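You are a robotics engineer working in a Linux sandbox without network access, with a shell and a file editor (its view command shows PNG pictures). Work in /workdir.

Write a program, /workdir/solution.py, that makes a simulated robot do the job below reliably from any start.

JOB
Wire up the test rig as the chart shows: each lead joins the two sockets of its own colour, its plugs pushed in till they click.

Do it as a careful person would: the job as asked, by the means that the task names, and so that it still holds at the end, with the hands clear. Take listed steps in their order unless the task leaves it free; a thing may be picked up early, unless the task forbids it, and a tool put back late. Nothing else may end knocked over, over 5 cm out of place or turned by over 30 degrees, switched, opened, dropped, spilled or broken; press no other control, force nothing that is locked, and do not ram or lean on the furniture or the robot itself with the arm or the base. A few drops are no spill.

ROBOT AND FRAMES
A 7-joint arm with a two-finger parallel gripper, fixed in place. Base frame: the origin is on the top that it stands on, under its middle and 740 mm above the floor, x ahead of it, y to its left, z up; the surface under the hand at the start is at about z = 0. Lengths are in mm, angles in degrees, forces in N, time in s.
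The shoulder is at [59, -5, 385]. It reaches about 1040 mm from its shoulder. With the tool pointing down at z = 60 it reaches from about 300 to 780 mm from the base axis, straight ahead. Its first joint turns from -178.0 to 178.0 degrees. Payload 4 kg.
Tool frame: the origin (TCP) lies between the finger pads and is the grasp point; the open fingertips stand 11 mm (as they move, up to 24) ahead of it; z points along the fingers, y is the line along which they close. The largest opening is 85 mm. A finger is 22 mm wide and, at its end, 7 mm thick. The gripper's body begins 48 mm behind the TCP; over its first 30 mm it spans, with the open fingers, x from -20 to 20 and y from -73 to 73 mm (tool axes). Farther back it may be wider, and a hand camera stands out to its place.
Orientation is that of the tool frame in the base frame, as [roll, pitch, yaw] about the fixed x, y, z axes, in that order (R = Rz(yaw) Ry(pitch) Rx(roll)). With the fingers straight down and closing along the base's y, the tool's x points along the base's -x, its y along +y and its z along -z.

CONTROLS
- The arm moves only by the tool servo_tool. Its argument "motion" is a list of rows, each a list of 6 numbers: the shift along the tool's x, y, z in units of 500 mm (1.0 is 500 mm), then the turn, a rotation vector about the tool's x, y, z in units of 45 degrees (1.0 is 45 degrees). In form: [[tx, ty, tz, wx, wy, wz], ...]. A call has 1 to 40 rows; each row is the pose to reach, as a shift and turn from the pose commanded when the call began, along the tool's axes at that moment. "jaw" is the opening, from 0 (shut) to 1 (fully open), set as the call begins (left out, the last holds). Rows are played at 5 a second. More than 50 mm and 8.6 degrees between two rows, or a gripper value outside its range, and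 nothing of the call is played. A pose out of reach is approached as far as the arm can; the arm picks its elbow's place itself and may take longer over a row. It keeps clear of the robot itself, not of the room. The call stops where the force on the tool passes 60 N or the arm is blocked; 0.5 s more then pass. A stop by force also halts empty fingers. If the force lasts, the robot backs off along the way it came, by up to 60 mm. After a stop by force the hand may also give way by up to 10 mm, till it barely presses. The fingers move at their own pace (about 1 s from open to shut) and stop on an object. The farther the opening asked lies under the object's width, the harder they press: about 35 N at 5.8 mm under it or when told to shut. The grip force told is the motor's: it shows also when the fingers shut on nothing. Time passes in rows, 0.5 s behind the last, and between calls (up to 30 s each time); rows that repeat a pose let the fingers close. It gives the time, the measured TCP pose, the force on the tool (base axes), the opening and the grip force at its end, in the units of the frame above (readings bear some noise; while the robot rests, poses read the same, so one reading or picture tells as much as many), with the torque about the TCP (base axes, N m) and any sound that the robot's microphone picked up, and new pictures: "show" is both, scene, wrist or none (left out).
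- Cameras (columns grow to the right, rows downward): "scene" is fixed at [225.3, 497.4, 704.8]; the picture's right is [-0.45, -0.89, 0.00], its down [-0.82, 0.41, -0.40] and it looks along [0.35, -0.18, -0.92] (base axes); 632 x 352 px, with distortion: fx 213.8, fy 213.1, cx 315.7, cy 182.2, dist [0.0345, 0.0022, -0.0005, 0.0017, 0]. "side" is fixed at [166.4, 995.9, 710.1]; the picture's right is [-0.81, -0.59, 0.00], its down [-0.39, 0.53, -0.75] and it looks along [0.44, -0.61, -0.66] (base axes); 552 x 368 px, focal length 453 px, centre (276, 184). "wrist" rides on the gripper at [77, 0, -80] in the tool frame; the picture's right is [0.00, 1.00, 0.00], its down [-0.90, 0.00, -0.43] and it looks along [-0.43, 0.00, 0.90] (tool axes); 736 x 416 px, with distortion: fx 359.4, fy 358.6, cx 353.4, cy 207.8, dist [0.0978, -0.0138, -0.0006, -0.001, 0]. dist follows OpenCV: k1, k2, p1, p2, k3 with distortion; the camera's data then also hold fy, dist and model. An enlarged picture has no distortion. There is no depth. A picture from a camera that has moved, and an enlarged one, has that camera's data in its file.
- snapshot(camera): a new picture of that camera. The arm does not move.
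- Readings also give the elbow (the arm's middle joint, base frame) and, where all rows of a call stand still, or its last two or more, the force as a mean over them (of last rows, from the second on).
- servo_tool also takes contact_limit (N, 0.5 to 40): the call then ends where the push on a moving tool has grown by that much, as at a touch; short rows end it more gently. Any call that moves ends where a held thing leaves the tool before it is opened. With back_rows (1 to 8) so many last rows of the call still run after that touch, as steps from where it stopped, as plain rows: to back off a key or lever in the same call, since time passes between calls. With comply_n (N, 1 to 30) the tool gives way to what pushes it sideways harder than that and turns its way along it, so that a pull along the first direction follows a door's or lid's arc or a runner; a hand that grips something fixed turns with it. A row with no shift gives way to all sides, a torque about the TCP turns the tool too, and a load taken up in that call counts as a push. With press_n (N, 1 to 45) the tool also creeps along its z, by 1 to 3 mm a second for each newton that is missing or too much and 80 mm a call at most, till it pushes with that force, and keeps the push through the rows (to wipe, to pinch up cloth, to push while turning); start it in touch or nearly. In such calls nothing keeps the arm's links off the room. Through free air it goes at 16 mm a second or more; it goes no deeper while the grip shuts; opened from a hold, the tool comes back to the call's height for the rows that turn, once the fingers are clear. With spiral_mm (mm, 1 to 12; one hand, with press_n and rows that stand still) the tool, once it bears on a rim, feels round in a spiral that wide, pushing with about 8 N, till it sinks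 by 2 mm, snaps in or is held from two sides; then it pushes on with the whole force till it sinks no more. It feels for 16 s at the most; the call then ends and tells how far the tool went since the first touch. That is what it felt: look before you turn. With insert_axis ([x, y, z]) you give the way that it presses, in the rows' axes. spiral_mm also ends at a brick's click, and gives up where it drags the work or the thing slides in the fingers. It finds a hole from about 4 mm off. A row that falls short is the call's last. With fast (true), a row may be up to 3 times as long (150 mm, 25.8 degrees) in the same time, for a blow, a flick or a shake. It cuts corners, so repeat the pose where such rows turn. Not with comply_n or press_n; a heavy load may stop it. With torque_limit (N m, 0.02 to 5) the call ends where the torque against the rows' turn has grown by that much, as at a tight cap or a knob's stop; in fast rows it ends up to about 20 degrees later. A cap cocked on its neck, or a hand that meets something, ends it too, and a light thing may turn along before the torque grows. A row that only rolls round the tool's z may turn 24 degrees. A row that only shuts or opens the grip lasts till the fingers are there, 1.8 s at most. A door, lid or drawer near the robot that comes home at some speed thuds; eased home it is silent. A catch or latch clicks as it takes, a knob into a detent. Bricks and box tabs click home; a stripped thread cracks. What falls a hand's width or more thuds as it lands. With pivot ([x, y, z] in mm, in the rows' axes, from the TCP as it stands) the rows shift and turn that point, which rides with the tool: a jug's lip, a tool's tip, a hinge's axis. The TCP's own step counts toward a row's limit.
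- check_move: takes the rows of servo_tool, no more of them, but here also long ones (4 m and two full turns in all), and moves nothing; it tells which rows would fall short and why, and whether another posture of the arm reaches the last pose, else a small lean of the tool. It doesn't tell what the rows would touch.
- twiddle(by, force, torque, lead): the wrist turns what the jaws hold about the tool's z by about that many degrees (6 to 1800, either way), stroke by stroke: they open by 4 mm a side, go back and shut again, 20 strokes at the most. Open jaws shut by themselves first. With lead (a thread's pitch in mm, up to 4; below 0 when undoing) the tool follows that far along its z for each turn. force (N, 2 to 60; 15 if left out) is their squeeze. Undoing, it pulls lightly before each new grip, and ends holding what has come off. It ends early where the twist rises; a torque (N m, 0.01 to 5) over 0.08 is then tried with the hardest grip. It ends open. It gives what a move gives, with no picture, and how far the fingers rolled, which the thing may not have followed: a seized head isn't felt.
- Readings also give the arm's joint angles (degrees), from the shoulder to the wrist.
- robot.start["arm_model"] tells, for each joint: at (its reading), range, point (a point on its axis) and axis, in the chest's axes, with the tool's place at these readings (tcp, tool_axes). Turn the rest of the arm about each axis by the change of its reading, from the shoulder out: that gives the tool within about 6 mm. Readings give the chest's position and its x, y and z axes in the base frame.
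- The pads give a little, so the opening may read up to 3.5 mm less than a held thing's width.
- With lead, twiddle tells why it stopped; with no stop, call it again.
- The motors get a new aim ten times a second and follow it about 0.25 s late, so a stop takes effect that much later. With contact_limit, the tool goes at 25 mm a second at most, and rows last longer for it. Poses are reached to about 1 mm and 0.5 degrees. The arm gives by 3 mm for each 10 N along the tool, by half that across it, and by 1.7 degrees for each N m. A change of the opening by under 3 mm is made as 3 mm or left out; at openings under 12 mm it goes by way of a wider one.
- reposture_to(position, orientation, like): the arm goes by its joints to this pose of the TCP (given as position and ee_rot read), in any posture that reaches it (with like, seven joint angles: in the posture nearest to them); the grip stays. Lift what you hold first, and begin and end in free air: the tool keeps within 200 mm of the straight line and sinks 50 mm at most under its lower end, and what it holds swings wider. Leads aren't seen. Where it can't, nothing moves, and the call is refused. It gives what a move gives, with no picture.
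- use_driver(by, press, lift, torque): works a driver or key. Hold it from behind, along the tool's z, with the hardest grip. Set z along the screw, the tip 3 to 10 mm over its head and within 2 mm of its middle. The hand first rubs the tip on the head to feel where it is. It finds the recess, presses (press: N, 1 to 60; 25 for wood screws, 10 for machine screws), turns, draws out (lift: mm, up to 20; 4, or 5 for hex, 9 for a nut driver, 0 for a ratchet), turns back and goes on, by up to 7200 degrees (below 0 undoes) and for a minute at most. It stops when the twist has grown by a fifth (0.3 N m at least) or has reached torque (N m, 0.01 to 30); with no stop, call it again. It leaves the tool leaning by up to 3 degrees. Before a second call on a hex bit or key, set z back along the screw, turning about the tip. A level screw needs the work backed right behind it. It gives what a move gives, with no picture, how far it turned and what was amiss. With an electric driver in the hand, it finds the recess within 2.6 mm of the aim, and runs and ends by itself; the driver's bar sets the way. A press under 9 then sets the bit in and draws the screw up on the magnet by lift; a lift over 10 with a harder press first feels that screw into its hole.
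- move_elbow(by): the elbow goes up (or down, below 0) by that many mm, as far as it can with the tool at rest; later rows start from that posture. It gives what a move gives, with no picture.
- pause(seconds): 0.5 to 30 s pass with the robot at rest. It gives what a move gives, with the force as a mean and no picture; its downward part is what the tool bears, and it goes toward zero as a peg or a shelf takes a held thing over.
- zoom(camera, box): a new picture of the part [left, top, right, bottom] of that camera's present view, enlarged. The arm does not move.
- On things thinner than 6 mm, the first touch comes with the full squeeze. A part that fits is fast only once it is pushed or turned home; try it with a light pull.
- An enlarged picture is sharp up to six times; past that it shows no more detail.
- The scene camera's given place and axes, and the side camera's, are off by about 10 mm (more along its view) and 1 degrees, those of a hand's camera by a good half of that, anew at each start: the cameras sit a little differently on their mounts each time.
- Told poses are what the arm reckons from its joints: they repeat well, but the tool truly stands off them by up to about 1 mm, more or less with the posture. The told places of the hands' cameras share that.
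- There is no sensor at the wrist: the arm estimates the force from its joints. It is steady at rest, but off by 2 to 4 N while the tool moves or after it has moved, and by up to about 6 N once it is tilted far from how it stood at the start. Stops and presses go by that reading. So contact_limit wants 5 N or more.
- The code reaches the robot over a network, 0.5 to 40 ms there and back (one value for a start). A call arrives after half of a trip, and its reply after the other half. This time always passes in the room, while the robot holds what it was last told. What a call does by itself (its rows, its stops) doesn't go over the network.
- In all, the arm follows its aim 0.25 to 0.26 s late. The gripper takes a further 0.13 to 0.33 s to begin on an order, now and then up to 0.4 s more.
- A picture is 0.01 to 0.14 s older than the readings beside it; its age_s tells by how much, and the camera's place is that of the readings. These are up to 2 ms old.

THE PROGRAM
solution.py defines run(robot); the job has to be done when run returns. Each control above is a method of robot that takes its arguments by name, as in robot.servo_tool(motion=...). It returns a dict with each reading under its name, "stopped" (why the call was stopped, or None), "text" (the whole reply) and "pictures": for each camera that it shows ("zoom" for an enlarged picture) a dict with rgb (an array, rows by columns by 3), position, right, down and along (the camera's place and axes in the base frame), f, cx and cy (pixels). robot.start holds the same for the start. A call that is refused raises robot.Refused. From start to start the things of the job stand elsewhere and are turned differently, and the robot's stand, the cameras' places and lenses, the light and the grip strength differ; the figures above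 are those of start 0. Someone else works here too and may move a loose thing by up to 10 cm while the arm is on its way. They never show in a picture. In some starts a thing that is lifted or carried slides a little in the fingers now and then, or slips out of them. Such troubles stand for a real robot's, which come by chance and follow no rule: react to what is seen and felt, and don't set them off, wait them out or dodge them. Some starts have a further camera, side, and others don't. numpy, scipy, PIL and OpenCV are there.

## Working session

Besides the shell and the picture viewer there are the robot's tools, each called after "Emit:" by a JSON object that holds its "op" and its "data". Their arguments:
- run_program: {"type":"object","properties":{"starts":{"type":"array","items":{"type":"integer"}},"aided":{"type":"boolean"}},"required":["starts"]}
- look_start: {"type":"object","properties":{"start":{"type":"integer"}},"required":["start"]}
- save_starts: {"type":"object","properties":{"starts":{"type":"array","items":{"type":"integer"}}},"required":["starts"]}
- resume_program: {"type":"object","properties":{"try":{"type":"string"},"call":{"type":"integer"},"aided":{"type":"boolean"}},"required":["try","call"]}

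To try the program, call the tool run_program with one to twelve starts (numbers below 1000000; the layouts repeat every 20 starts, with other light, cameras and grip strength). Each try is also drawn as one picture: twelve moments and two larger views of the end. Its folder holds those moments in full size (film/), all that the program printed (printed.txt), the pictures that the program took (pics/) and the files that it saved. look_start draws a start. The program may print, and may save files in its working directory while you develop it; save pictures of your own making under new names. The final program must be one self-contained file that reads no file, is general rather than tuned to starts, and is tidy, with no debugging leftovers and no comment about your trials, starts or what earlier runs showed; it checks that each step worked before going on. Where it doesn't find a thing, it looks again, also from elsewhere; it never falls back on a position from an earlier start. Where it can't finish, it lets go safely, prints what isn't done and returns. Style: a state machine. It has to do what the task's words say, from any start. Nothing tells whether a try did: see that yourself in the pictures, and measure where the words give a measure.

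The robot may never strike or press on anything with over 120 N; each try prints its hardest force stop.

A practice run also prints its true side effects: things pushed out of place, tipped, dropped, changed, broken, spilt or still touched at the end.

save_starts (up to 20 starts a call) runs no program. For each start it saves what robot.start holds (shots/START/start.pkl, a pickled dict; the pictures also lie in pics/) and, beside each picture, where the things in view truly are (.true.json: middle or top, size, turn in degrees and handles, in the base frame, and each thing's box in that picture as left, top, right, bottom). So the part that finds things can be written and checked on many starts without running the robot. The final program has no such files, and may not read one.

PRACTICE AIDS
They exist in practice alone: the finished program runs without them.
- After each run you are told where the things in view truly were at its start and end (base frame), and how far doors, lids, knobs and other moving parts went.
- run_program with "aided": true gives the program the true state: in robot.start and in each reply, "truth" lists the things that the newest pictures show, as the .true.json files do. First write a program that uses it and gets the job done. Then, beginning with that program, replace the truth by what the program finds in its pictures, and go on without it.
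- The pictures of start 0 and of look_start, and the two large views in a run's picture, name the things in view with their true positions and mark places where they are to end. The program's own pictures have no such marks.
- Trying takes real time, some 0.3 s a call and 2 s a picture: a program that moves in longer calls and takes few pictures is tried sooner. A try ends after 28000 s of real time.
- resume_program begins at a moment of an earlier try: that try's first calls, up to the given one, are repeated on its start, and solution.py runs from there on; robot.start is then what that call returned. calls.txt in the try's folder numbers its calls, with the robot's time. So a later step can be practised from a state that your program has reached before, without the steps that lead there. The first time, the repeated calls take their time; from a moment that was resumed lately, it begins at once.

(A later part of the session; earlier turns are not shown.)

```bash
cd /workdir && cat src/c_view.py src/d_rig.py
```

```text
# ---------------------------------------------------------------- pictures

def ramp(values, low, high):
    return np.clip((values - low) / (high - low), 0.0, 1.0)


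def hand_boxes(opening):
    """Boxes that hold the gripper, each as its eight corners in the tool frame."""
    half = opening / 2.0
    tip = FINGER_TIP - 13.0 * (opening / FULL_OPENING) ** 2.5
    parts = [(11.0, (half, half + 7.5, tip), (half, half + 8.0, tip - 10.0)),
             (13.5, (half + 4.0, half + 13.0, tip - 10.0), (half, half + 33.0, tip - 50.0)),
             (20.0, (half, half + 20.0, tip - 36.0), (0.0, 73.0, -62.0))]
    boxes = [[(sx * x, side * y, z) for sx in (-1, 1) for *ys, z in ends for y in ys]
             for x, *ends in parts for side in (-1, 1)]
    return np.array(boxes)


class View:
    """A picture with its camera; paint[colour] and dark run from 0 to 1."""

    def __init__(self, picture, mount=np.zeros(6), hand=None):
        self.told = Pose(np.array(picture["position"], float),
                         np.column_stack([picture[k] for k in ("right", "down", "along")]))
        self.remount(mount)
        self.lens = np.array([[picture["f"], 0, picture["cx"]],
                              [0, picture.get("fy", picture["f"]), picture["cy"]], [0, 0, 1.0]])
        self.distortion = np.array(picture.get("dist", np.zeros(5)), float)
        self.sort_colours(np.asarray(picture["rgb"], np.float32))
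        self.open = np.ones(self.dark.shape, np.float32)
        if hand is not None:
            for box in hand_boxes(hand[1]):
                self.hide(hand[0].to_base(box))

    def remount(self, mount):
        self.camera = Pose(self.told.to_base(mount[:3]), self.told.axes @ turn(mount[3:]))

    def sort_colours(self, rgb):
        rgb = cv2.GaussianBlur(rgb, (0, 0), 0.6)
        top = rgb.max(2)
        grey = (rgb.min(2) > 0.7 * top) & (top > 0.6 * np.percentile(top, 80))
        level = np.median(rgb[grey], 0) if grey.any() else np.full(3, 110.0)
        hue, saturation, value = cv2.split(cv2.cvtColor((rgb / level).astype(np.float32), cv2.COLOR_RGB2HSV))
        self.chroma = saturation * value
        vivid = ramp(saturation, 0.2, 0.45) * ramp(self.chroma, 0.05, 0.13)
        self.paint = {colour: (vivid * ramp(abs(wrap(hue - centre)), 24.0, 16.0)).astype(np.float32)
                      for colour, centre in HUES.items()}
        self.any_paint = np.maximum.reduce(list(self.paint.values()))
        self.dark = (ramp(value, 0.7, 0.45) * (1.0 - self.any_paint)).astype(np.float32)

    def hide(self, points):
        """Takes the hull of the points out of the open part of the picture."""
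        if self.camera.to_local(points)[:, 2].min() > 0:
            hull = cv2.convexHull(np.clip(self.project(points), -3000, 3000).astype(np.int32))
            cv2.fillConvexPoly(self.open, hull, 0.0)
            cv2.polylines(self.open, [hull], True, 0.0, 6)

    def project(self, points):
        local = self.camera.to_local(points)
        depth = np.maximum(local[..., 2], 1e-3)
        x, y = local[..., 0] / depth, local[..., 1] / depth
        k1, k2, p1, p2, _ = self.distortion
        r2 = np.minimum(x * x + y * y, 4.0)
        gain = 1.0 + k1 * r2 + k2 * r2 * r2
        u = x * gain + np.clip(2 * p1 * x * y + p2 * (r2 + 2 * x * x), -0.1, 0.1)
        v = y * gain + np.clip(2 * p2 * x * y + p1 * (r2 + 2 * y * y), -0.1, 0.1)
        return np.stack([u, v], -1) * np.diag(self.lens)[:2] + self.lens[:2, 2]

    def flatten(self, pixels):
        pixels = np.asarray(pixels, float).reshape(-1, 1, 2)
        return cv2.undistortPoints(pixels, self.lens, self.distortion).reshape(-1, 2)

    def rays(self, pixels):
        flat = self.flatten(pixels)
        return unit(np.column_stack([flat, np.ones(len(flat))]) @ self.camera.axes.T)

    def on_plane(self, pixels, point, normal=UP):
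        rays = self.rays(pixels)
        return self.camera.position + rays * (((point - self.camera.position) @ normal) / (rays @ normal))[:, None]

    @staticmethod
    def sample(image, pixels):
        """Values of image at pixels; 0 outside it."""
        u, v = np.moveaxis(np.rint(np.clip(pixels, -1, 1e4)).astype(int), -1, 0)
        inside = (u >= 0) & (u < image.shape[1]) & (v >= 0) & (v < image.shape[0])
        return image[v * inside, u * inside] * inside

    def sees(self, points):
        return self.sample(self.open, self.project(points)) > 0


# ------------------------------------------------------------------- plugs

def plug_match(view, colour, centres, axes):
    """How well each pose explains the picture (1 at best), and whether it is in view."""
    sight = unit(centres - view.camera.position)
    along = (sight * axes).sum(-1, keepdims=True)
    slant = np.minimum(abs(along) / np.sqrt(np.maximum(1.0 - along ** 2, 1e-3)), 1.5)
    across = unit(np.cross(axes, sight))

    def look(lengths, widths):
        spots = [centres + axes * a + across * b for a in lengths for b in widths]
        pixels = view.project(np.stack(spots, -2))
        own = view.sample(view.paint[colour], pixels)
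        return own, view.sample(view.any_paint, pixels) - own, view.sample(view.dark, pixels)

    own, other, _ = look((-9, -4.5, 0, 4.5, 9, 12.5), (-4, 0, 4))
    body = (own + 0.6 * other).mean(-1) * ramp(own.mean(-1), 0.15, 0.45)
    flanks = look((-10, -3, 4, 11), (-9.5, 9.5))[0].mean(-1)
    nose = look([BODY_HALF + 3.0 + COLLAR_RADIUS * slant], (-4, 0, 4))[0].mean(-1)
    hidden = np.where(along < 0, BODY_RADIUS * slant, 0.0)
    _, other, dark = look([np.maximum(a - hidden, -PLUG_HALF - 2.0) for a in (-17.5, -20.0)], (-1, 1))
    boot = (dark + 0.6 * other).mean(-1)
    own, other, _ = look([-PLUG_HALF - 3.0 * slant - a for a in (2.5, 5.0)], (-2, 0, 2))
    cord = (own + 0.5 * other).max(-1)
    gloom = look((-21, -26), (-10, 10))[2].mean(-1)
    score = body * (0.4 + 0.4 * boot * (1.0 - 0.7 * gloom) + 0.2 * cord) - 0.4 * flanks - 0.15 * nose
    return score, view.sees(centres + axes * BODY_HALF) & view.sees(centres - axes * PLUG_HALF)


def joint_match(views, colour, centres, axes):
    """The match over all views that see a pose; the worst of three or more is left out."""
    scores, seen = map(np.array, zip(*(plug_match(view, colour, centres, axes) for view in views)))
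    count = seen.sum(0)
    worst = np.where(seen, scores, np.inf).min(0)
    total = (scores * seen).sum(0) - np.where(count > 2, worst, 0.0)
    return total / np.maximum(count - (count > 2), 1)


def plug_outline(origin, rays, centre, axis):
    """Distances (below 0 inside) from rays to the body as it shows, and to the cord's stub."""
    offset = centre - origin
    cos = rays @ axis
    sin = np.sqrt(np.maximum(1.0 - cos ** 2, 1e-4))
    along = (cos * (rays @ offset) - offset @ axis) / sin ** 2
    apart = abs(np.cross(rays, axis) @ offset) / sin

    def cylinder(start, end, radius):
        half = np.sqrt(np.maximum(radius ** 2 - apart ** 2, 0.0)) * abs(cos) / sin
        return np.maximum(apart - radius, sin * np.maximum(along - half - end, start - along - half))

    body = np.minimum(cylinder(-BODY_HALF + 0.4, BODY_HALF, BODY_RADIUS),
                      cylinder(COLLAR_FROM, BODY_HALF, COLLAR_RADIUS))
    boot = np.minimum(cylinder(-PLUG_HALF, -BODY_HALF, 3.2), cylinder(-19.0, -BODY_HALF, 3.9))
    return np.where(cos > 0, np.maximum(body, -boot), body)


def fit_plug(views, plug, pose_of, spread, may_be_hidden=True):
    """Fits the plug's outline to the views.  pose_of maps small changes to a
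    centre and an axis; spread tells how large each change is expected to be.
    One more unknown is how much the picture's blur swells the outline."""
    spread = np.append(spread, 0.5)
    change = np.zeros(len(spread))
    for band in (4.0, 1.5):
        centre, axis = pose_of(change[:-1])
        patches = []
        for view in views:
            if not view.sees(centre):
                continue
            corners = view.project(centre + 24.0 * np.array(list(itertools.product((-1, 1), repeat=3))))
            low = np.maximum(corners.min(0), 0).astype(int)
            high = np.minimum(corners.max(0), np.array(view.dark.shape[::-1]) - 1).astype(int)
            pixel = np.linalg.norm(centre - view.camera.position) / view.lens[0, 0]
            stride = max(1, int(0.3 / pixel))
            v, u = np.mgrid[low[1]:high[1]:stride, low[0]:high[0]:stride].reshape(2, -1)
            rays = view.rays(np.column_stack([u, v]))
            own = view.paint[plug.colour][v, u]
            keep = ((abs(plug_outline(view.camera.position, rays, centre, axis)) < band + pixel)
                    & ((view.any_paint[v, u] - own) * may_be_hidden < 0.3) & (view.open[v, u] > 0))
            patches.append((view.camera.position, rays[keep], own[keep], max(0.6 * pixel, band / 8.0),
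                            np.sqrt(stride * pixel) * 2.0))

        def misfit(values):
            pose, swell = pose_of(values[:-1]), values[-1]
            return np.concatenate([weight * (expit((swell - plug_outline(origin, rays, *pose)) / blur) - own)
                                   for origin, rays, own, blur, weight in patches] + [values / spread])

        change = least_squares(misfit, change, x_scale=spread, max_nfev=15, ftol=1e-4).x
    return Plug(plug.colour, *pose_of(change[:-1]))


def fit_loose_plug(views, plug):
    """Refines a plug's pose.  Its height and pitch are kept where one view cannot tell
    them, and are those of a plug on the bench where they come out near that."""
    def fit(start, pitch, give):
        return fit_plug(views, plug, lambda c: (start + c[:3], direction(bearing(plug.axis) + c[3], pitch + c[4])),
                        np.array([5.0, 5.0, give, 10.0, 3.0 * give]))

    plug = fit(plug.centre, plug.pitch, 1.5 if len(views) > 1 else 0.02)
    if len(views) > 1 and plug.centre[2] < LYING_HEIGHT + 1.2:
        plug = fit(np.append(plug.centre[:2], LYING_HEIGHT), LYING_PITCH, 0.02)
    plug.score = float(joint_match(views, plug.colour, plug.centre, plug.axis))
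    return plug


def fit_held_plug(view, hand, held):
    """Refines the pose of a plug in the fingers.  One view cannot tell how deep in them it lies."""
    def fit(start, give):
        def pose_of(change):
            return hand.to_base(start.centre + change[:3]), hand.axes @ direction(180.0, start.pitch + change[3])
        return fit_plug([view], start, pose_of, np.array([3.0, 0.5, 0.05, give]), False).in_frame(hand)

    plug = fit(fit(held, 10.0), 10.0)
    if abs(plug.pitch - held.pitch) < 4.5:
        plug = fit(held, 0.3)
    seen = plug.in_base(hand)
    plug.score = float(plug_match(view, plug.colour, seen.centre, seen.axis)[0])
    return plug


def plug_seeds(view, colour):
    """Likely poses of lying plugs in one view, from the thick parts of the paint."""
    mask = (view.paint[colour] > 0.5).astype(np.uint8)
    thickness = cv2.distanceTransform(mask, cv2.DIST_L2, 5)
    v, u = np.nonzero(thickness > 1.2)
    if not len(u):
        return []
    pixels = np.column_stack([u, v])
    downward = view.rays(pixels)[:, 2] < -0.35
    if not downward.any():
        return []
    spots = view.on_plane(pixels[downward], UP * LYING_HEIGHT)
    radius = thickness[v, u][downward] * view.camera.to_local(spots)[:, 2] / view.lens[0, 0]
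    spots = spots[(radius > 3.2) & (radius < 10.0)]
    spots = spots[np.unique(np.rint(spots / 1.5), axis=0, return_index=True)[1]]
    if not len(spots):
        return []
    spots = spots[::len(spots) // 1200 + 1]
    axes = direction(np.arange(0.0, 360.0, 12.0))
    centres, axes = np.repeat(spots, len(axes), 0), np.tile(axes, (len(spots), 1))
    scores, seen = plug_match(view, colour, centres, axes)
    scores, seeds = scores * seen, []
    while scores.max() > 0.45 and len(seeds) < 6:
        best = scores.argmax()
        seeds.append(Plug(colour, centres[best], axes[best], scores[best]))
        scores[np.linalg.norm(centres - centres[best], axis=1) < 11.0] = 0.0
    return seeds


def find_plugs(views, colours=HUES, least=0.6):
    """All plugs that the views show, best first."""
    found = []
    for colour in colours:
        raised = []
        for view in views:
            for seed in plug_seeds(view, colour):
                heights = np.arange(LYING_HEIGHT, 48.0, 2.0) if len(views) > 1 else np.array([LYING_HEIGHT])
                sight = seed.centre - view.camera.position
                centres = seed.centre + np.outer((heights - LYING_HEIGHT) / sight[2], sight)
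                scores = joint_match(views, colour, centres, np.tile(seed.axis, (len(centres), 1)))
                best = (scores - 0.003 * heights).argmax()
                raised.append(Plug(colour, centres[best], seed.axis, scores[best]))
        tried = []
        for seed in sorted(raised, key=lambda plug: -plug.score):
            if seed.score < 0.45 or any(np.linalg.norm(seed.centre - spot) < 11.0 for spot in tried):
                continue
            plug = fit_loose_plug(views, seed)
            if plug.score >= least and all(np.linalg.norm(plug.centre - spot) >= 11.0 for spot in tried):
                found.append(plug)
                tried.append(plug.centre)
    return sorted(found, key=lambda plug: -plug.score)


def cord_points(views, colour):
    """Points of a lead in space: each painted pixel at the lowest height on which the views agree."""
    heights = np.arange(CORD_RADIUS, 50.0, 2.0)
    paint = [np.minimum(1.3 * cv2.GaussianBlur(view.paint[colour], (0, 0), 1.0), 1.0) for view in views]
    points = [np.zeros((0, 3))]
    for view in views:
        broad = cv2.morphologyEx((view.paint[colour] > 0.3).astype(np.uint8), cv2.MORPH_OPEN, np.ones((41, 41)))
        v, u = np.nonzero((view.paint[colour] > 0.8) & (view.open > 0) & (cv2.dilate(broad, np.ones((21, 21))) == 0))
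        if not len(u):
            continue
        rays = view.rays(np.column_stack([u, v])[::2])
        rays = rays[rays[:, 2] < -0.3]
        spots = view.camera.position + rays[:, None] * ((heights - view.camera.position[2]) / rays[:, 2:])[..., None]
        votes, voters = np.zeros(spots.shape[:2]), np.zeros(spots.shape[:2])
        for other, image in zip(views, paint):
            if other is not view:
                pixels = other.project(spots)
                seen = other.sample(other.open, pixels)
                covered = other.sample(other.any_paint, pixels)
                votes += seen * np.maximum(other.sample(image, pixels), 0.4 * covered)
                voters += seen
        agreement = np.where(voters > 0, votes / np.maximum(voters, 1), 0.0)
        agreement[:, 0] = np.where(voters.max(1) > 0, agreement[:, 0], 1.0)
        best = (agreement - 0.004 * heights).argmax(1)
        rows = np.arange(len(spots))
        points.append(spots[rows, best][agreement[rows, best] > 0.55])
    points = np.concatenate(points)
    return points[np.unique(np.rint(points / 1.5), axis=0, return_index=True)[1]]


# --------------------------------------------------------------------- rig

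@dataclass(eq=False)
class Socket:
    colour: str
    centre: np.ndarray
    filled: bool = False

    def gap(self, plug):
        """How far the plug's body stands off the socket."""
        return np.linalg.norm(plug.centre - self.centre) - BODY_HALF


@dataclass
class Rig:
    """frame: on the bench under the sockets' middle; x along the row, y out of the faces."""
    frame: Pose
    sockets: list

    @property
    def normal(self):
        return self.frame.axes[:, 1]

    @property
    def heading(self):
        return bearing(self.normal)

    def of_colour(self, colour):
        return sorted((socket for socket in self.sockets if socket.colour == colour), key=self.along)

    @property
    def complete(self):
        return all(len(self.of_colour(colour)) == 2 for colour in HUES)

    @property
    def wired(self):
        return all(socket.filled for socket in self.sockets)

    def along(self, thing):
        return self.frame.to_local(thing.centre)[0]

    def flat(self, points):
        """Points as spots on the bench: (along the row, out from the faces)."""
        return self.frame.to_local(points)[..., :2]

    def above(self, spot, height):
        return self.frame.to_base([*spot, height])

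    def filled(self, colour):
        return [socket for socket in self.of_colour(colour) if socket.filled]

    def empty(self, colour):
        return [socket for socket in self.of_colour(colour) if not socket.filled]

    def room(self, points):
        """The least distance by which points keep in front of the modules."""
        _, out, height = self.frame.to_local(points).T
        return np.select([height < MODULE_HEIGHT, height < FITTINGS_HEIGHT],
                         [out, out + FITTINGS_SETBACK], np.inf).min()

    def hide_rings(self, view):
        """Takes the sockets' rings out of the open part of the view."""
        circle = direction(np.arange(0.0, 360.0, 20.0))[:, [0, 2, 1]] @ self.frame.axes.T
        for socket in self.sockets:
            view.hide(socket.centre + (RING_DIAMETER / 2.0 + 1.0) * circle)


def rig_through(sockets, front):
    """The rig whose row runs through the sockets and that faces the point front."""
    centres = np.array([socket.centre for socket in sockets]) * [1, 1, 0]
    normal = np.cross(UP, np.linalg.svd(centres - centres.mean(0))[2][0])
    normal *= np.sign((front - centres.mean(0)) @ normal)
    row = np.cross(normal, UP)
    along = (centres - centres.mean(0)) @ row
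    middle = centres.mean(0) + row * (along.min() + along.max()) / 2.0
    return Rig(Pose(middle, np.column_stack([row, normal, UP])), sockets)


@functools.lru_cache(16)
def find_rings(view):
    """Outlines (colour, pixels) of whole coloured rings with a hole, on a dark ground."""
    rings = []
    for colour, paint in view.paint.items():
        strength = paint * view.chroma
        solid = (paint > 0.5) & (strength > 0.5 * cv2.dilate(strength, np.ones((5, 5), np.uint8)))
        for outline in cv2.findContours(solid.astype(np.uint8), cv2.RETR_EXTERNAL, cv2.CHAIN_APPROX_NONE)[0]:
            if cv2.contourArea(outline) < 50:
                continue
            pixels = outline[:, 0].astype(float)
            centre, size, angle = cv2.fitEllipse(outline)
            local = (pixels - centre) @ turn(UP * angle)[:2, :2] / (np.array(size) / 2.0)
            ragged = np.sqrt(np.mean((np.linalg.norm(local, axis=1) - 1.0) ** 2)) * min(size) / 2.0
            around = centre + (pixels - centre) * (1.25 + 4.0 / min(size))
            band = np.median(view.sample(view.chroma, centre + (pixels - centre) * 0.6))
            if (ragged < 0.35 + 0.012 * min(size) and view.sample(view.open, around).all()
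                    and view.sample(view.dark, around).mean() > 0.6
                    and view.sample(view.chroma, np.array(centre)) < 0.85 * band):
                rings.append((colour, pixels))
    return rings


def rough_rig(views):
    """The longest row of rings that the views show, or None."""
    sockets = []
    for view in views:
        for colour, pixels in find_rings(view):
            middle = cv2.fitEllipse(pixels.astype(np.float32))
            centre = view.on_plane(middle[0], UP * SOCKET_HEIGHT)[0]
            size = max(middle[1]) * view.camera.to_local(centre)[2] / view.lens[0, 0]
            known = any(s.colour == colour and np.linalg.norm(s.centre - centre) < 40.0 for s in sockets)
            if 0.7 < size / RING_DIAMETER < 1.6 and not known:
                sockets.append(Socket(colour, centre))
    row = []
    for a, b in itertools.combinations(sockets, 2):
        normal = unit(np.cross(UP, b.centre - a.centre))
        near = [s for s in sockets if abs((s.centre - a.centre) @ normal) < 15.0]
        row = max(row, near, key=len)
    return rig_through(row, views[0].camera.position) if len(row) >= 3 else None


def ring_sightings(views, rig):
    """(view, socket, picture plane point) for each ring's true middle in each view."""
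    sightings = []
    for view in views:
        for colour, pixels in find_rings(view):
            on_face = rig.frame.to_local(view.on_plane(pixels, rig.frame.position, rig.normal))
            (x, z), size, _ = cv2.fitEllipse(on_face[:, [0, 2]].astype(np.float32))
            centre = rig.frame.to_base([x, 0.0, z])
            for index, socket in enumerate(rig.sockets):
                if (socket.colour == colour and np.linalg.norm(socket.centre - centre) < 40.0
                        and 0.7 < min(size) / RING_DIAMETER and max(size) / RING_DIAMETER < 1.35):
                    local = view.camera.to_local(centre)
                    sightings.append((view, index, local[:2] / local[2]))
    return sightings


def calibrate(views):
    """Solves for the sockets and for the error of the hand camera's mount together.  Gives
    the rig of those sockets on which two views or more agree, or None, and the mount."""
    mount = np.zeros(6)
    for _ in range(3):
        rig = rough_rig(views)
        if rig is None:
            return None, mount
        sightings = ring_sightings(views, rig)
        start = rig.frame.to_local([socket.centre for socket in rig.sockets])

        def misfit(values):
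            places, (offset, slope) = values[8:].reshape(-1, 3), values[6:8]
            centres = rig.frame.to_base(places)
            seen = [(view.told.to_local(centres[i]) - values[:3]) @ turn(values[3:6]) for view, i, _ in sightings]
            pixels = [(at[:2] / at[2] - flat) * view.lens[0, 0] for at, (view, _, flat) in zip(seen, sightings)]
            return np.concatenate([np.ravel(pixels) / 0.4, values[:3] / 8.0, values[3:6],
                                   (places[:, 1] - offset - slope * places[:, 0]) / 0.3,
                                   (places[:, 2] - SOCKET_HEIGHT) / 0.3, (places - start).ravel() / 100.0])

        fit = least_squares(misfit, np.concatenate([mount, [0.0, 0.0], start.ravel()]),
                            loss="soft_l1", x_scale="jac", max_nfev=60)
        mount = fit.x[:6]
        for view in views:
            view.remount(mount)
    agree = np.linalg.norm(fit.fun[:2 * len(sightings)].reshape(-1, 2), axis=1) < 4.0
    counts = collections.Counter(i for (_, i, _), good in zip(sightings, agree) if good)
    centres = rig.frame.to_base(fit.x[8:].reshape(-1, 3))
    sockets = [Socket(rig.sockets[i].colour, centres[i]) for i, count in counts.items() if count >= 2]
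    return rig_through(sockets, views[0].camera.position) if len(sockets) >= 3 else None, mount


def plug_at_socket(views, rig, socket):
    """The plug that the views show in the socket, roughly; None if it is empty."""
    gaps, droops = np.reshape(np.meshgrid(np.arange(-2.0, 12.0), np.arange(-8.0, 29.0, 4.0)), (2, -1))
    axes = direction(rig.heading + 180.0, droops)
    centres = socket.centre - axes * (BODY_HALF + gaps)[:, None]
    scores = joint_match(views, socket.colour, centres, axes)
    good = scores > scores.max() - 0.04
    plug = Plug(socket.colour, centres[good].mean(0), unit(axes[good].mean(0)), scores.max())
    return plug if plug.score > 0.4 else None


def measure_seating(views, rig):
    """The plug in each filled socket, fitted to the part that stands clear of the ring."""
    rough = {socket: plug_at_socket(views, rig, socket) for socket in rig.sockets}
    for view in views:
        rig.hide_rings(view)

    def fit(socket, plug):
        def pose_of(change):
            axis = direction(rig.heading + 180.0 + change[1], change[2])
            return socket.centre - axis * (BODY_HALF + socket.gap(plug) + change[0]), axis
        return fit_plug(views, plug, pose_of, np.array([5.0, 3.0, 3.0]))

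    return {socket: fit(socket, plug) for socket, plug in rough.items() if plug}


def hole_offset(view, rig, socket):
    """How far along the row the socket's hole shows from where it is expected, or None."""
    shifts = np.array(list(itertools.product(np.arange(-4.0, 4.01, 0.1), [0.0], np.arange(-4.0, 4.01, 0.2))))
    circle = direction(np.arange(0.0, 360.0, 10.0))[:, [0, 2, 1]]

    def paint(*radii):
        spots = socket.centre + (shifts[:, None] + np.vstack([r * circle for r in radii])) @ rig.frame.axes.T
        pixels = view.project(spots)
        seen = view.sample(view.open, pixels)
        return (view.sample(view.paint[socket.colour], pixels) * seen).sum(1) / np.maximum(seen.sum(1), 12.0)

    contrast = paint(4.0, 4.6) - paint(2.2, 2.8, 3.3)
    return shifts[contrast > contrast.max() - 0.03, 0].mean() if contrast.max() > 0.6 else None
```

```bash
cd /workdir && cat src/e_plan.py
```

```text
# ------------------------------------------------------------------- grips

@dataclass
class Bench:
    """What lies before the rig: the loose plugs, and each lead's points in space."""
    plugs: list
    cords: dict

    def of_colour(self, colour):
        return [plug for plug in self.plugs if plug.colour == colour]


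PLUG_IN, PRESS_HOME, PARK, HAUL = "plug in", "press home", "park", "haul"


@dataclass
class Task:
    """What to do with a plug: at a socket, or at a spot on the bench.  To haul a plug
    is to draw it by its cord; plug then stands for the piece of cord to be gripped."""
    kind: str
    plug: Plug
    socket: Socket = None
    spot: np.ndarray = None


@dataclass
class Grip:
    pose: Pose
    cost: float


def hand_size(back, opening):
    """Half sizes of the hand along the tool's x and y, at distances back from the fingertips."""
    return (np.interp(back, (10, 14, 36, 38, 100, 120), (11, 13.5, 13.5, 20, 20, 40)),
            np.interp(back, (0, 10, 14, 50, 72), (7.5, 8, 15, 33, 60)) + opening / 2.0)


def hand_outline():
    """Points on the edges of the hand and its camera, in the tool frame; the fingertips first."""
    back = np.arange(0.0, 200.0, 6.0)
    edge = np.column_stack([*hand_size(back, GRIP_OPENING), FINGER_TIP - back])
    corners = edge[:, None] * np.array([(1, 1, 1), (1, -1, 1), (-1, 1, 1), (-1, -1, 1)])
    return np.vstack([corners.reshape(-1, 3), list(itertools.product((55, 102), (-24, 24), (-56, -104)))])


def grip_styles():
    """(cost, lean, roll, back, side, bite), cheapest first.  The fingers take the plug back of
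    its middle and side of its axis, and their tips pass that axis by bite."""
    styles = itertools.product(range(-28, 25, 4), np.arange(-10.0, 10.1, 2.5), (5.0, 2.0, 8.0, 11.0),
                               (0.0, -2.5, 2.5), (4.6, 2.2))
    return sorted((abs(lean) / 14.0 + abs(roll) / 8.0 + (back - 5.0) ** 2 / 24.0 + abs(side) / 10.0 + (4.6 - bite) / 2.0,
                   lean, roll, back, side, bite) for lean, roll, back, side, bite in styles)


HAND = hand_outline()
GRIP_STYLES = grip_styles()


def intrusion(pose, points):
    """How deep each point of a cord lies in the way of the fingers."""
    x, y, z = pose.to_local(points).T
    width, breadth = hand_size(FINGER_TIP - z, GRIP_OPENING)
    depth = np.minimum.reduce([FINGER_TIP - z, width - abs(x), breadth - abs(y)]) + CORD_RADIUS
    return np.clip(depth, 0.0, 4.0)


def obstacles(rig, bench, plug):
    """Points of leads around the plug, with how much it matters to touch each."""
    points, weights = [], []
    for colour, cord in bench.cords.items():
        offset = cord - plug.centre
        keep = np.linalg.norm(offset[:, :2], axis=1) < 70.0
        if colour == plug.colour:
            along = np.clip(offset @ plug.axis, -36.0, PLUG_HALF)
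            keep &= np.linalg.norm((offset - np.outer(along, plug.axis))[:, :2], axis=1) > 10.0
        points.append(cord[keep])
        weights.append(np.where(cord[keep, 2] > 12.0, 0.04 if rig.filled(colour) else 0.02, 0.01))
    for socket in rig.sockets:
        if socket.filled and socket.gap(plug) > 12.0:
            points.append(socket.centre + [rig.frame.axes @ (side, out, 4.0)
                                           for side in (-7.0, 7.0) for out in np.arange(2.0, 50.0, 4.0)])
            weights.append(np.ones(len(points[-1])))
    return np.concatenate(points), np.concatenate(weights)


def carrying_pose(arm, held, place, heading, level=True):
    """The tool's pose that brings the held plug to place, its cord towards heading."""
    return arm.upright(lambda axes: place - axes @ held.centre, heading, held.pitch, rolls_only=level)


def firm(held):
    """Whether the pads hold the plug's body along a line, so that it can't swivel under a push."""
    span = np.clip(held.centre[0] + np.array([-BODY_HALF, BODY_HALF]), -PAD_HALF, PAD_HALF)
    bites = FINGER_TIP - held.centre[2] - (span - held.centre[0]) * held.axis[2] / held.axis[0]
    return bites.min() > 1.5 and np.ptp(span) > 15.0


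def can_insert(arm, rig, held, socket):
    pose = carrying_pose(arm, held, socket.centre + (BODY_HALF - 0.5) * rig.normal, rig.heading)
    return pose is not None and rig.room(pose.to_base(HAND)) > 1.5


def plan_grip(arm, rig, bench, task):
    """The best grip for the task, or None.  One that has to be changed on the way costs more."""
    plug, floor = task.plug, -0.8 if task.kind == HAUL else 1.0
    points, weights = obstacles(rig, bench, plug)
    best, fits = None, {}
    for cost, lean, roll, back, side, bite in GRIP_STYLES:
        if best and cost >= best.cost:
            break
        axes = tool_axes(bearing(-plug.axis), lean + plug.pitch - LYING_PITCH, roll)
        pose = Pose(plug.centre - back * plug.axis - axes @ (0.0, side, FINGER_TIP - bite), axes)
        lack = max(floor - pose.to_base(HAND[:4])[:, 2].min(), 0.0) / -axes[2, 2]
        pose = pose.shifted(-lack * axes[:, 2])
        if (bite - lack + 8.0 * abs(np.tan(np.radians(lean))) < 2.0 or not arm.in_reach(pose)
                or rig.room(pose.to_base(HAND)) < 2.0):
            continue
        cost += lack / 3.0 + intrusion(pose, points) @ weights
        if task.socket:
            held = plug.in_frame(pose)
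            if firm(held) and (lean, back) not in fits:
                fits[lean, back] = can_insert(arm, rig, held, task.socket)
            cost += 0.0 if firm(held) and fits[lean, back] else 2.5
        if best is None or cost < best.cost:
            best = Grip(pose, cost)
    return best


# ------------------------------------------------------------ order of work

SPOTS = np.array(list(itertools.product(np.arange(-360.0, 301.0, 15.0), np.arange(60.0, 181.0, 15.0))))


def pair_up(rig, bench, colour):
    """Tasks for the lead's loose plugs, such that its cord needn't cross itself.
    The plug that has to go farthest outwards comes first and draws the other after it."""
    plugs, sockets = bench.of_colour(colour), rig.empty(colour)
    if len(plugs) < 2 or len(sockets) < 2:
        return [Task(PLUG_IN, plug, min(sockets, key=lambda s: abs(rig.along(s) - rig.along(plug))))
                for plug in plugs[:1]]
    low, high = sorted(plugs[:2], key=rig.along)
    bulge = np.cross(unit(high.centre - low.centre), bench.cords[colour].mean(0) - low.centre)[2]
    if bulge + 0.5 * (rig.along(high) - rig.along(low)) < 0:
        low, high = high, low
    tasks = [Task(PLUG_IN, low, sockets[0]), Task(PLUG_IN, high, sockets[1])]
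    return tasks if rig.along(low) - rig.along(sockets[0]) > rig.along(sockets[1]) - rig.along(high) else tasks[::-1]


def clear_of_lead(rig, bench, colour, spots):
    """By how much plugs at the spots keep out of the loop that the lead makes once
    it is plugged in and, while it is loose, out of the loop that it makes now."""
    low, high = (rig.along(socket) for socket in rig.of_colour(colour))
    half = (high - low) / 2.0 + 10.0
    radius = min(half, 85.0)
    depth = BODY_HALF + PLUG_HALF + (CORD_LENGTH - high + low) / 2.0 + 0.43 * radius
    beyond = abs(spots - ((low + high) / 2.0, 0.0)) - (half - radius, depth - radius)
    clear = np.linalg.norm(np.maximum(beyond, 0.0), axis=1) - radius - 18.0
    cord = rig.flat(bench.cords[colour])
    cord = cord[cord[:, 1] > 15.0]
    if len(cord) > 100 and not rig.filled(colour):
        sides = ConvexHull(cord).equations
        clear = np.minimum(clear, (spots @ sides[:, :2].T + sides[:, 2]).max(1))
    return clear


def spot_costs(arm, rig, bench, colour):
    """How badly each of SPOTS suits a plug: for other leads near it, and for the arm's reach."""
    others = cKDTree(rig.flat(np.concatenate([cord for c, cord in bench.cords.items() if c != colour] + [[UP]])))
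    room = np.minimum.reduce([others.query(SPOTS + (0.0, out))[0] for out in (-18.0, 0.0, 18.0)])
    distance = np.linalg.norm(SPOTS - rig.flat(arm.shoulder), axis=1)
    return 2.0 * ramp(room, 28.0, 10.0) + 3.0 * ramp(distance, REACH[1] - 10.0, REACH[1] + 70.0)


def parking(arm, rig, bench, colour, earlier):
    """The cost of getting a lead's plugs out of the way of the earlier leads, and the first task for it."""
    plugs = sorted(bench.of_colour(colour)[:2], key=rig.along)
    if len(plugs) < 2 or not earlier or rig.filled(colour):
        return 0.0, None
    now = rig.flat([plug.centre for plug in plugs])
    in_way = np.min([clear_of_lead(rig, bench, other, now) for other in earlier], 0) < 0.0
    if not in_way.any():
        return 0.0, None
    wired = [other for other in HUES if not rig.empty(other)]
    free = np.min([clear_of_lead(rig, bench, other, SPOTS) for other in [*earlier, *wired]], 0) > 10.0
    suit = spot_costs(arm, rig, bench, colour)[free] + ramp(SPOTS[free, 1], 140.0, 260.0)
    places = [np.vstack([spot, SPOTS[free]]) for spot in now]
    costs = [np.append(np.inf if must else 0.0, 1.0 + suit + np.linalg.norm(SPOTS[free] - spot, axis=1) / 200.0)
             for spot, must in zip(now, in_way)]
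    apart = places[1][None] - places[0][:, None]
    total = costs[0][:, None] + costs[1][None] + abs(apart[..., 1]) / 200.0
    total[(apart[..., 0] < 50.0) | (np.linalg.norm(apart, axis=2) > 200.0)] = np.inf
    picks = np.unravel_index(total.argmin(), total.shape)
    if total[picks] > 8.0:
        return 8.0, None
    first = max((k for k in (0, 1) if picks[k]), key=lambda k: abs(places[k][picks[k], 0] - now[1 - k, 0]))
    return total[picks], Task(PARK, plugs[first], spot=places[first][picks[first]])


def next_tasks(arm, rig, bench, history):
    """(cost, task) for each way to go on.  A lead that is plugged in must not come to lie on loose
    plugs, so the leads are ordered for that, and what would still be covered is parked first.
    A lead that has been begun lies on top of the others and is best finished first."""
    parked = collections.Counter(task.plug.colour for task in history if task.kind == PARK)
    begun = [task.plug.colour for task in history if task.kind == PLUG_IN][-1:]
    park = functools.lru_cache(None)(lambda colour, earlier: parking(arm, rig, bench, colour, earlier))
    left = [colour for colour in HUES if rig.empty(colour)]
    way = {colour: sum(abs(rig.along(task.plug) - rig.along(task.socket)) for task in pair_up(rig, bench, colour))
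           for colour in left}

    def cost_of(order):
        return sum(park(colour, frozenset(order[:k]))[0] - k * way[colour] / 2000.0
                   + (4.0 if k and (rig.filled(colour) or colour in begun) else 0.0)
                   for k, colour in enumerate(order))

    for first in left:
        order = min((order for order in itertools.permutations(left) if order[0] == first), key=cost_of)
        cost, tasks = cost_of(order), pair_up(rig, bench, first)
        blockers = [park(colour, frozenset(order[:k]))[1] for k, colour in enumerate(order)
                    if k and parked[colour] < 4 and park(colour, frozenset([first]))[1]]
        blockers = [task for task in blockers if task]
        yield from ((cost, task) for task in blockers)
        yield from ((cost + 5.0 * bool(blockers) + 2.0 * k, task) for k, task in enumerate(tasks))


def free_spot(arm, rig, bench, colour, near):
    """A spot near the given one where a plug can lie clear of the other leads."""
    costs = spot_costs(arm, rig, bench, colour) + np.linalg.norm(SPOTS - near, axis=1) / 45.0
    for socket in rig.filled(colour):
        costs += 10.0 * (np.linalg.norm(SPOTS - rig.flat(socket.centre), axis=1) > 0.72 * CORD_LENGTH)
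    return SPOTS[costs.argmin()]


def cord_pieces(rig, bench, colour, near):
    """Straight pieces of a cord that lie on the bench, those nearest to the point near first."""
    cord = bench.cords[colour]
    cord = cord[rig.flat(cord)[:, 1] < 235.0]
    pieces = []
    for point in cord[np.argsort(np.linalg.norm(cord - near, axis=1))][::8]:
        around = cord[np.linalg.norm((cord - point)[:, :2], axis=1) < 14.0]
        if len(around) < 15 or any(np.linalg.norm(point - piece.centre) < 15.0 for piece in pieces):
            continue
        middle = np.median(around, 0)
        _, spread, axes = np.linalg.svd(around[:, :2] - middle[:2], full_matrices=False)
        if spread[1] < 0.25 * spread[0] and middle[2] < 6.5:
            axis = np.append(axes[0], 0.0)
            pieces.append(Plug(colour, np.append(middle[:2], CORD_RADIUS), axis * np.sign(axis @ (near - middle))))
    return pieces
```

```bash
cd /workdir && cat src/f_job.py
```

```text
# ----------------------------------------------------------- state machine

class Job:
    """Each state does one step, checks it and gives the next state."""

    TRAVEL_HEIGHT, CLEAR_HEIGHT, CARRY_HEIGHT = 370.0, 150.0, 62.0
    HOVER, STAND_OFF = 80.0, 11.0
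    LANE = 180.0
    HOLE_DEPTH, HOME_DEPTH, HOME_GAP = 2.8, 8.0, 1.3
    POOR_GRIP, MOST_TASKS, MOST_TRIES = 6.0, 40, 3

    def __init__(self, robot):
        self.robot = robot
        self.arm = Arm(robot)
        self.mount = np.zeros(6)
        self.eye = View(robot.start["pictures"]["wrist"]).told
        self.eye = Pose(self.arm.pose.to_local(self.eye.position), self.arm.pose.axes.T @ self.eye.axes)
        self.rig = self.bench = None
        self.task = self.grip = self.held = self.ready = None
        self.history, self.proud = [], []
        self.failures = collections.Counter()

    def again(self, state):
        """Counts a failure of the state, and gives the state for another try while any are left."""
        self.failures[state.__name__] += 1
        return state if self.failures[state.__name__] < self.MOST_TRIES else self.finish

    # Looking.

    def look(self):
        picture = self.robot.snapshot(camera="wrist")["pictures"]["wrist"]
        return View(picture, self.mount, (self.arm.pose, self.arm.opening))

    def look_at(self, target, distance, heading, lean, **options):
        """Brings the hand camera to that distance from target and takes a picture."""
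        for more in (0.0, 40.0, 80.0):
            reach = self.eye.to_base([0.0, 0.0, distance + more])
            pose = self.arm.upright(lambda axes: target - axes @ reach, heading, lean)
            if pose and (self.rig is None or self.rig.room(pose.to_base(HAND)) > 15.0):
                self.arm.reach(pose, **options)
                return [self.look()]
        return []

    def nearest_first(self, spots):
        """The spots along the row, beginning at the end that the hand is nearer to."""
        return sorted(spots, reverse=bool(self.rig.flat(self.arm.pose.position)[0] > 0))

    def look_between_fingers(self):
        camera = Pose(self.eye.to_base(self.mount[:3]), self.eye.axes @ turn(self.mount[3:]))
        ends = camera.to_local([[34.0, 0.0, 24.0], [-50.0, 0.0, 16.0]])
        lens = self.robot.start["pictures"]["wrist"]
        (left, top), (right, bottom) = ends[:, :2] / ends[:, 2:] * lens["f"] + (lens["cx"], lens["cy"])
        middle = (left + right) / 2.0
        box = [int(v) for v in (middle - 60.0, top, middle + 60.0, min(bottom, lens["rgb"].shape[0]))]
        picture = self.robot.zoom(camera="wrist", box=box)["pictures"]["zoom"]
        return View(picture, self.mount, (self.arm.pose, self.arm.opening - 1.5))

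    def enlarged(self, camera):
        height, width = self.robot.start["pictures"][camera]["rgb"].shape[:2]
        for left, top in itertools.product((0.0, 0.28, 0.56), repeat=2):
            box = [int(v) for v in (left * width, top * height, (left + 0.44) * width, (top + 0.44) * height)]
            yield View(self.robot.zoom(camera=camera, box=box)["pictures"]["zoom"])

    def searching_views(self):
        yield self.look()
        for _ in range(2):
            self.arm.move(Pose(self.arm.aim.position, tool_axes(self.arm.heading - 120.0)), rest=1)
            yield self.look()
        for camera in ("scene", "side"):
            if camera in self.robot.start["pictures"]:
                yield from self.enlarged(camera)

    def read_bench(self, views, colours=HUES):
        """The loose plugs and the cords that the views show."""
        rig = self.rig
        plugs = [plug for plug in find_plugs(views, colours) if rig.flat(plug.centre)[1] > 3.0
                 and all(np.linalg.norm(plug.tip - socket.centre) > 22.0 for socket in rig.sockets)]
        for view in views:
            rig.hide_rings(view)
        cords = {colour: cord_points(views, colour) for colour in HUES}
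        return Bench(plugs, {colour: points[rig.flat(points)[:, 1] > 0.0] for colour, points in cords.items()})

    # Deciding.

    def effort(self, task):
        """How hard the task's grip is; it grows with each earlier try at the same place."""
        grip = plan_grip(self.arm, self.rig, self.bench, task)
        tries = sum(np.linalg.norm(old.plug.centre - task.plug.centre) < 15.0 for old in self.history)
        return grip.cost + 2.0 * tries if grip else np.inf

    def haul(self, colour):
        """The task of drawing a plug that can't be gripped, or isn't seen, into the open by its cord."""
        rig, cord = self.rig, self.bench.cords[colour]
        tasks = pair_up(rig, self.bench, colour)
        if len(tasks) == len(rig.empty(colour)):
            socket, end = tasks[0].socket, tasks[0].plug.centre
        elif len(cord):
            known = ([socket.centre for socket in rig.filled(colour)] + [task.plug.centre for task in tasks])[:1]
            socket = rig.empty(colour)[0]
            end = cord[np.linalg.norm(cord - (known or cord.mean(0)), axis=1).argmax()]
        else:
            return None
        spot = free_spot(self.arm, rig, self.bench, colour, (rig.along(socket), self.LANE))
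        tasks = [Task(HAUL, piece, spot=spot) for piece in cord_pieces(rig, self.bench, colour, end)
                 if np.linalg.norm(piece.centre - end) > 40.0][:12]
        efforts = [self.effort(task) + 0.2 * k for k, task in enumerate(tasks)]
        return tasks[np.argmin(efforts)] if tasks and min(efforts) < 2.0 * self.POOR_GRIP else None

    def best_task(self):
        options = [(cost, self.effort(task), task)
                   for cost, task in next_tasks(self.arm, self.rig, self.bench, self.history)]
        options.sort(key=lambda option: option[0] + min(0.5 * option[1], self.POOR_GRIP))
        for _, effort, task in options:
            if effort < self.POOR_GRIP:
                return task
            if task.kind == PLUG_IN and (task := self.haul(task.plug.colour)):
                return task
        hauls = (self.haul(colour) for colour in HUES if self.rig.empty(colour))
        forced = (task for _, effort, task in options if effort < 4.0 * self.POOR_GRIP)
        return next(filter(None, itertools.chain(hauls, forced)), None)

    def begin(self, task):
        self.task = task
        self.history.append(Task(**vars(task)))
        self.failures["align"] = self.failures["look_over"] = 0
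        return self.approach

    # Moving with a plug.

    def bring(self, spot, height, swing=0.0, level=True):
        """Takes the held plug over the spot; tells whether nothing held it back."""
        pose = carrying_pose(self.arm, self.held, self.rig.above(spot, height), self.rig.heading + swing, level)
        return pose is not None and self.arm.move(pose, step=15.0, contact_limit=12.0)

    def press(self, way, force):
        """Pushes the held plug towards the rig, up to that force.  The arm gives under the
        load, so the aim turns and sinks against that and the plug stays level."""
        arm, rig = self.arm, self.rig
        lead = max(way - 8.0, 0.0)
        axes = tool_axes(rig.heading, self.held.pitch + 0.11 * lead, -np.degrees(np.arcsin(arm.aim.axes[2, 1])))
        arm.move(Pose(arm.aim.position - way * rig.normal - 0.05 * lead * UP, axes), step=1.5, contact_limit=force)

    def depth(self):
        """How far the held plug's pin is in the socket."""
        return (self.task.socket.centre - self.arm.pose.to_base(self.held.tip)) @ self.rig.normal

    def holding(self):
        low, high = (1.5, 7.0) if self.task.kind == HAUL else (10.5, 14.5)
        return low < self.arm.opening < high

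    # States.

    def locate(self):
        """Finds the leads, and from them the row of sockets that they point to."""
        tries = self.failures["locate"]
        self.arm.rise(self.TRAVEL_HEIGHT + 50.0 * tries, jaw=1.0)
        plugs = []
        for view in self.searching_views():
            plugs += [plug for plug in find_plugs([view], least=0.8 - 0.05 * tries)
                      if all(np.linalg.norm(plug.centre - other.centre) > 30.0 or plug.colour != other.colour
                             for other in plugs)]
            if len(plugs) < 6 - 2 * tries:
                continue
            middle = np.mean([plug.centre for plug in plugs], 0)
            heading = bearing(-np.mean([plug.axis for plug in plugs], 0))
            above = self.arm.upright(lambda axes: middle + UP * 330.0, heading)
            if above and self.arm.move(above):
                self.rig = rough_rig(self.look_at(middle - 70.0 * direction(heading), 400.0, heading, 12.0))
            if self.rig:
                return self.survey
        return self.again(self.locate)

    def survey(self):
        """Measures the sockets and the hand camera's mount from many sides."""
        views, aside = [], (0.0, 45.0, -45.0)[self.failures["survey"]]
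        for along, distance, swing, lean in ((160, 330, 0, 20), (-160, 330, 0, 20), (-210, 260, -40, 18),
                                             (-210, 230, 25, 25), (-20, 250, 45, 22), (-20, 220, 0, 35),
                                             (20, 250, -45, 18), (210, 250, -30, 12), (210, 270, 40, 18),
                                             (240, 230, 0, 15)):
            target = self.rig.frame.to_base([along + aside, 0.0, SOCKET_HEIGHT])
            views += self.look_at(target, distance, self.rig.heading + swing, lean)
            if len(views) > 1 and not self.rig.complete:
                self.rig = rough_rig(views) or self.rig
        rig, mount = calibrate(views)
        if rig is None or not rig.complete:
            return self.again(self.survey)
        self.rig, self.mount = rig, mount
        return self.look_over

    def look_over(self):
        """Looks over the whole bench and at every socket; from other sides, if the last look gave no task."""
        rig = self.rig
        self.arm.rise(self.CLEAR_HEIGHT)
        swing = (0.0, 35.0, -35.0)[self.failures["look_over"]]
        views = [view for *spot, lean in self.nearest_first([(220, 95, -3), (70, 110, -12), (-70, 95, -3), (-220, 110, -10)])
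                 for view in self.look_at(rig.above(spot, 0.0), 330.0 + abs(swing), rig.heading + swing, lean, jaw=1.0)]
        as_expected = all(socket.filled == bool(plug_at_socket(views, rig, socket)) for socket in rig.sockets)
        self.bench = self.read_bench(views)
        return self.choose if as_expected and not rig.wired else self.verify

    def verify(self):
        """Measures from close by whether the plugs in the sockets are home."""
        rig = self.rig
        views = [view for *spot, lean in self.nearest_first([(240, 15, 0), (120, 25, -8), (0, 15, 5), (-120, 25, -8), (-240, 15, 5)])
                 for view in self.look_at(rig.above(spot, SOCKET_HEIGHT), 200.0, rig.heading, lean, jaw=1.0)]
        plugs = measure_seating(views, rig)
        for socket in rig.sockets:
            socket.filled = socket in plugs
        self.proud = [socket for socket, plug in plugs.items() if socket.gap(plug) > self.HOME_GAP]
        for socket in self.proud:
            if sum(old.kind == PRESS_HOME and old.socket is socket for old in self.history) < self.MOST_TRIES:
                return self.begin(Task(PRESS_HOME, plugs[socket], socket))
        return self.finish if rig.wired else self.choose

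    def choose(self):
        """Picks the next task."""
        if len(self.history) >= self.MOST_TASKS:
            return self.finish
        task = self.best_task()
        return self.begin(task) if task else self.again(self.look_over)

    def approach(self):
        """Measures the plug from close by and brings the open fingers over it."""
        arm, rig, task = self.arm, self.rig, self.task
        views = [view for spot in ((-50.0, -20.0, 0.0), (50.0, -20.0, 0.0), (0.0, 50.0, 0.0))
                 for view in self.look_at(task.plug.centre + rig.frame.axes @ spot, 190.0, rig.heading, 0.0, jaw=1.0)]
        seated = measure_seating(views, rig) if task.kind == PRESS_HOME else {}
        near = self.read_bench(views, [task.plug.colour])
        if task.kind == HAUL:
            near.plugs = cord_pieces(rig, near, task.plug.colour, task.plug.centre + task.plug.axis)
            for piece in near.plugs:
                piece.axis *= np.sign(piece.axis @ task.plug.axis)
        found = [plug for plug in list(seated.values()) or near.plugs
                 if np.linalg.norm(plug.centre - task.plug.centre) < 25.0]
        if not found:
            return self.look_over
        task.plug = min(found, key=lambda plug: np.linalg.norm(plug.centre - task.plug.centre))
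        self.grip = plan_grip(arm, rig, near, task)
        if not self.grip or not arm.reach(self.grip.pose.shifted(-self.HOVER * self.grip.pose.axes[:, 2]),
                                          jaw=GRIP_OPENING / FULL_OPENING):
            return self.look_over
        if task.kind in (PLUG_IN, PARK):
            plug = fit_loose_plug([self.look()], task.plug)
            if plug.score < 0.55 or np.linalg.norm(plug.centre - task.plug.centre) > 4.0:
                return self.look_over
            task.plug = plug
            self.grip = plan_grip(arm, rig, near, task)
        return self.grasp if self.grip else self.look_over

    def grasp(self):
        """Goes down, shuts the fingers and lifts what they hold."""
        arm, rig, task, pose = self.arm, self.rig, self.task, self.grip.pose
        arm.move(pose.shifted(-45.0 * pose.axes[:, 2]))
        if not arm.move(pose, step=5.0, rest=1, contact_limit=12.0):
            return self.release
        arm.set_opening(0.0)
        if not self.holding():
            return self.release
        held = task.plug.in_frame(arm.pose)
        self.held = Plug(held.colour, held.centre * (1.0, 0.0, 1.0), direction(180.0, held.pitch))
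        if task.kind == PRESS_HOME:
            self.bring((rig.along(task.socket), rig.flat(task.plug.centre)[1]), task.socket.centre[2])
            return self.push
        lift = UP * max(self.CARRY_HEIGHT - task.plug.centre[2], 10.0)
        if task.kind == HAUL:
            back = rig.flat(task.plug.centre - 70.0 * task.plug.axis)
            lift = rig.above((back[0], np.clip(back[1], 70.0, 210.0)), self.CARRY_HEIGHT) - task.plug.centre
        return self.carry if arm.move(pose.shifted(lift), step=5.0, contact_limit=12.0) else self.lay_down

    def carry(self):
        """Takes the plug to its place.  On a long way its cord trails along a lane beyond the other leads."""
        rig, task = self.rig, self.task
        goal = task.spot
        if task.socket:
            middle = np.mean([rig.along(socket) for socket in rig.of_colour(task.socket.colour)])
            goal = (rig.along(task.socket) + 30.0 * np.sign(middle - rig.along(task.socket)), 80.0)
        start = rig.flat(self.arm.pose.position)[0]
        if abs(goal[0] - start) > 170.0 and not rig.filled(task.plug.colour):
            way = np.sign(goal[0] - start)
            for along in (start + 80.0 * way, goal[0] - 40.0 * way):
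                if not self.bring((along, self.LANE), self.CARRY_HEIGHT, 60.0 * way, level=False):
                    return self.lay_down
        arrived = self.bring(goal, self.CARRY_HEIGHT, level=task.socket is not None)
        return self.inspect if arrived and task.socket else self.lay_down

    def inspect(self):
        """Measures how the plug now sits in the fingers."""
        if not self.holding():
            return self.lay_down
        held = fit_held_plug(self.look_between_fingers(), self.arm.pose, self.held)
        if held.score < 0.55 or abs(held.pitch) > 30.0:
            return self.lay_down
        self.held = held
        return self.align if firm(held) and can_insert(self.arm, self.rig, held, self.task.socket) else self.lay_down

    def align(self):
        """Sets the pin before the hole, and corrects that by a picture of both."""
        arm, rig, socket = self.arm, self.rig, self.task.socket
        place = socket.centre + (PLUG_HALF + self.STAND_OFF) * rig.normal
        if not self.bring(rig.flat(place), self.CARRY_HEIGHT - 5.0):
            return self.lay_down
        pose = carrying_pose(arm, self.held, place, rig.heading)
        if pose is None or not arm.move(pose, step=5.0, rest=2):
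            return self.lay_down
        offset = hole_offset(self.look_between_fingers(), rig, socket) or 0.0
        error = place + offset * rig.frame.axes[:, 0] - arm.pose.to_base(self.held.centre)
        self.ready = pose.shifted(error - (self.STAND_OFF - 5.0) * rig.normal)
        return self.probe

    def probe(self):
        """Feels gently for the hole.  The camera can't tell where on its line of sight
        the plug sits in the fingers, so a miss is followed by tries along that line."""
        arm, centre = self.arm, self.held.centre
        sight = self.held.tip - self.eye.position
        for deeper in (0.0, 1.8, -1.8, 3.6):
            slide = sight * deeper / sight[2]
            self.held.centre = centre + slide
            if not arm.move(self.ready.shifted(-self.ready.axes @ slide), step=4.0, rest=1) or not self.holding():
                break
            self.press(26.0, 8.0)
            if arm.clicked or self.depth() > self.HOLE_DEPTH:
                return self.push
            arm.move(arm.aim.shifted(5.0 * self.rig.normal))
        self.held.centre = centre
        return self.back_off

    def push(self):
        """Pushes the plug home, till it clicks."""
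        for force in (24.0, 33.0):
            self.press(force + 14.0, force)
            if self.arm.clicked or not self.holding() or self.depth() > self.HOME_DEPTH:
                self.task.socket.filled = self.arm.clicked
                return self.release
        return self.back_off

    def back_off(self):
        """Draws the plug back after a miss, for another try or a new grip."""
        self.failures["align"] += 1
        if not self.arm.move(self.arm.pose.shifted(25.0 * self.rig.normal), step=4.0, contact_limit=14.0):
            return self.release
        self.arm.move(self.arm.aim.shifted(UP * (self.CARRY_HEIGHT - SOCKET_HEIGHT)), step=10.0, contact_limit=12.0)
        return self.carry if self.failures["align"] < 2 else self.lay_down

    def lay_down(self):
        """Lays what the fingers hold on the bench: at the task's spot, or else at a free one near by."""
        arm, rig = self.arm, self.rig
        if arm.opening > 1.5:
            here = rig.flat(arm.pose.to_base(self.held.centre))
            if arm.reading["stopped"] or self.task.socket:
                back = rig.flat(self.task.plug.centre) - here if arm.reading["stopped"] else np.zeros(2)
                near = here + back * 40.0 / max(np.linalg.norm(back), 40.0)
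                self.bring(free_spot(arm, rig, self.bench, self.held.colour, near), self.CARRY_HEIGHT, level=False)
            lowest = min(arm.aim.to_base(HAND[:4])[:, 2].min() - 1.5, arm.aim.to_base(self.held.centre)[2] - LYING_HEIGHT)
            arm.move(arm.aim.shifted(-UP * lowest), step=5.0, contact_limit=7.0)
        return self.release

    def release(self):
        """Takes the load off, opens the fingers and leaves along them."""
        arm, self.held = self.arm, None
        if np.linalg.norm(arm.aim.position - arm.pose.position) > 2.0:
            arm.move(arm.pose)
        arm.set_opening(GRIP_OPENING)
        arm.move(arm.aim.shifted(-40.0 * arm.aim.axes[:, 2]), step=20.0)
        return self.look_over

    def recover(self):
        """After a fault: lets go safely, and goes on with a new look."""
        self.arm.aim = self.arm.pose
        if self.held:
            return self.lay_down
        return self.look_over if self.bench else self.locate

    def finish(self):
        """Takes the hand clear and tells what is left undone."""
        if self.held:
            self.lay_down()
            self.release()
        self.arm.rise(280.0)
        self.arm.set_opening(FULL_OPENING)
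        return None

    def report(self):
        if self.bench is None:
            print("Not done: the rig's sockets were not found, and no lead is plugged in.")
            return
        for socket in self.rig.sockets:
            if not socket.filled or socket in self.proud:
                print(f"Not done: a plug of the {socket.colour} lead is not {'home' if socket.filled else 'in'}.")


def run(robot):
    job = Job(robot)
    state = job.locate
    while state:
        try:
            state = state()
        except Exception as fault:
            print(f"Fault in {state.__name__}: {fault!r}")
            state = None if state == job.finish else job.again(job.recover)
    job.report()
```

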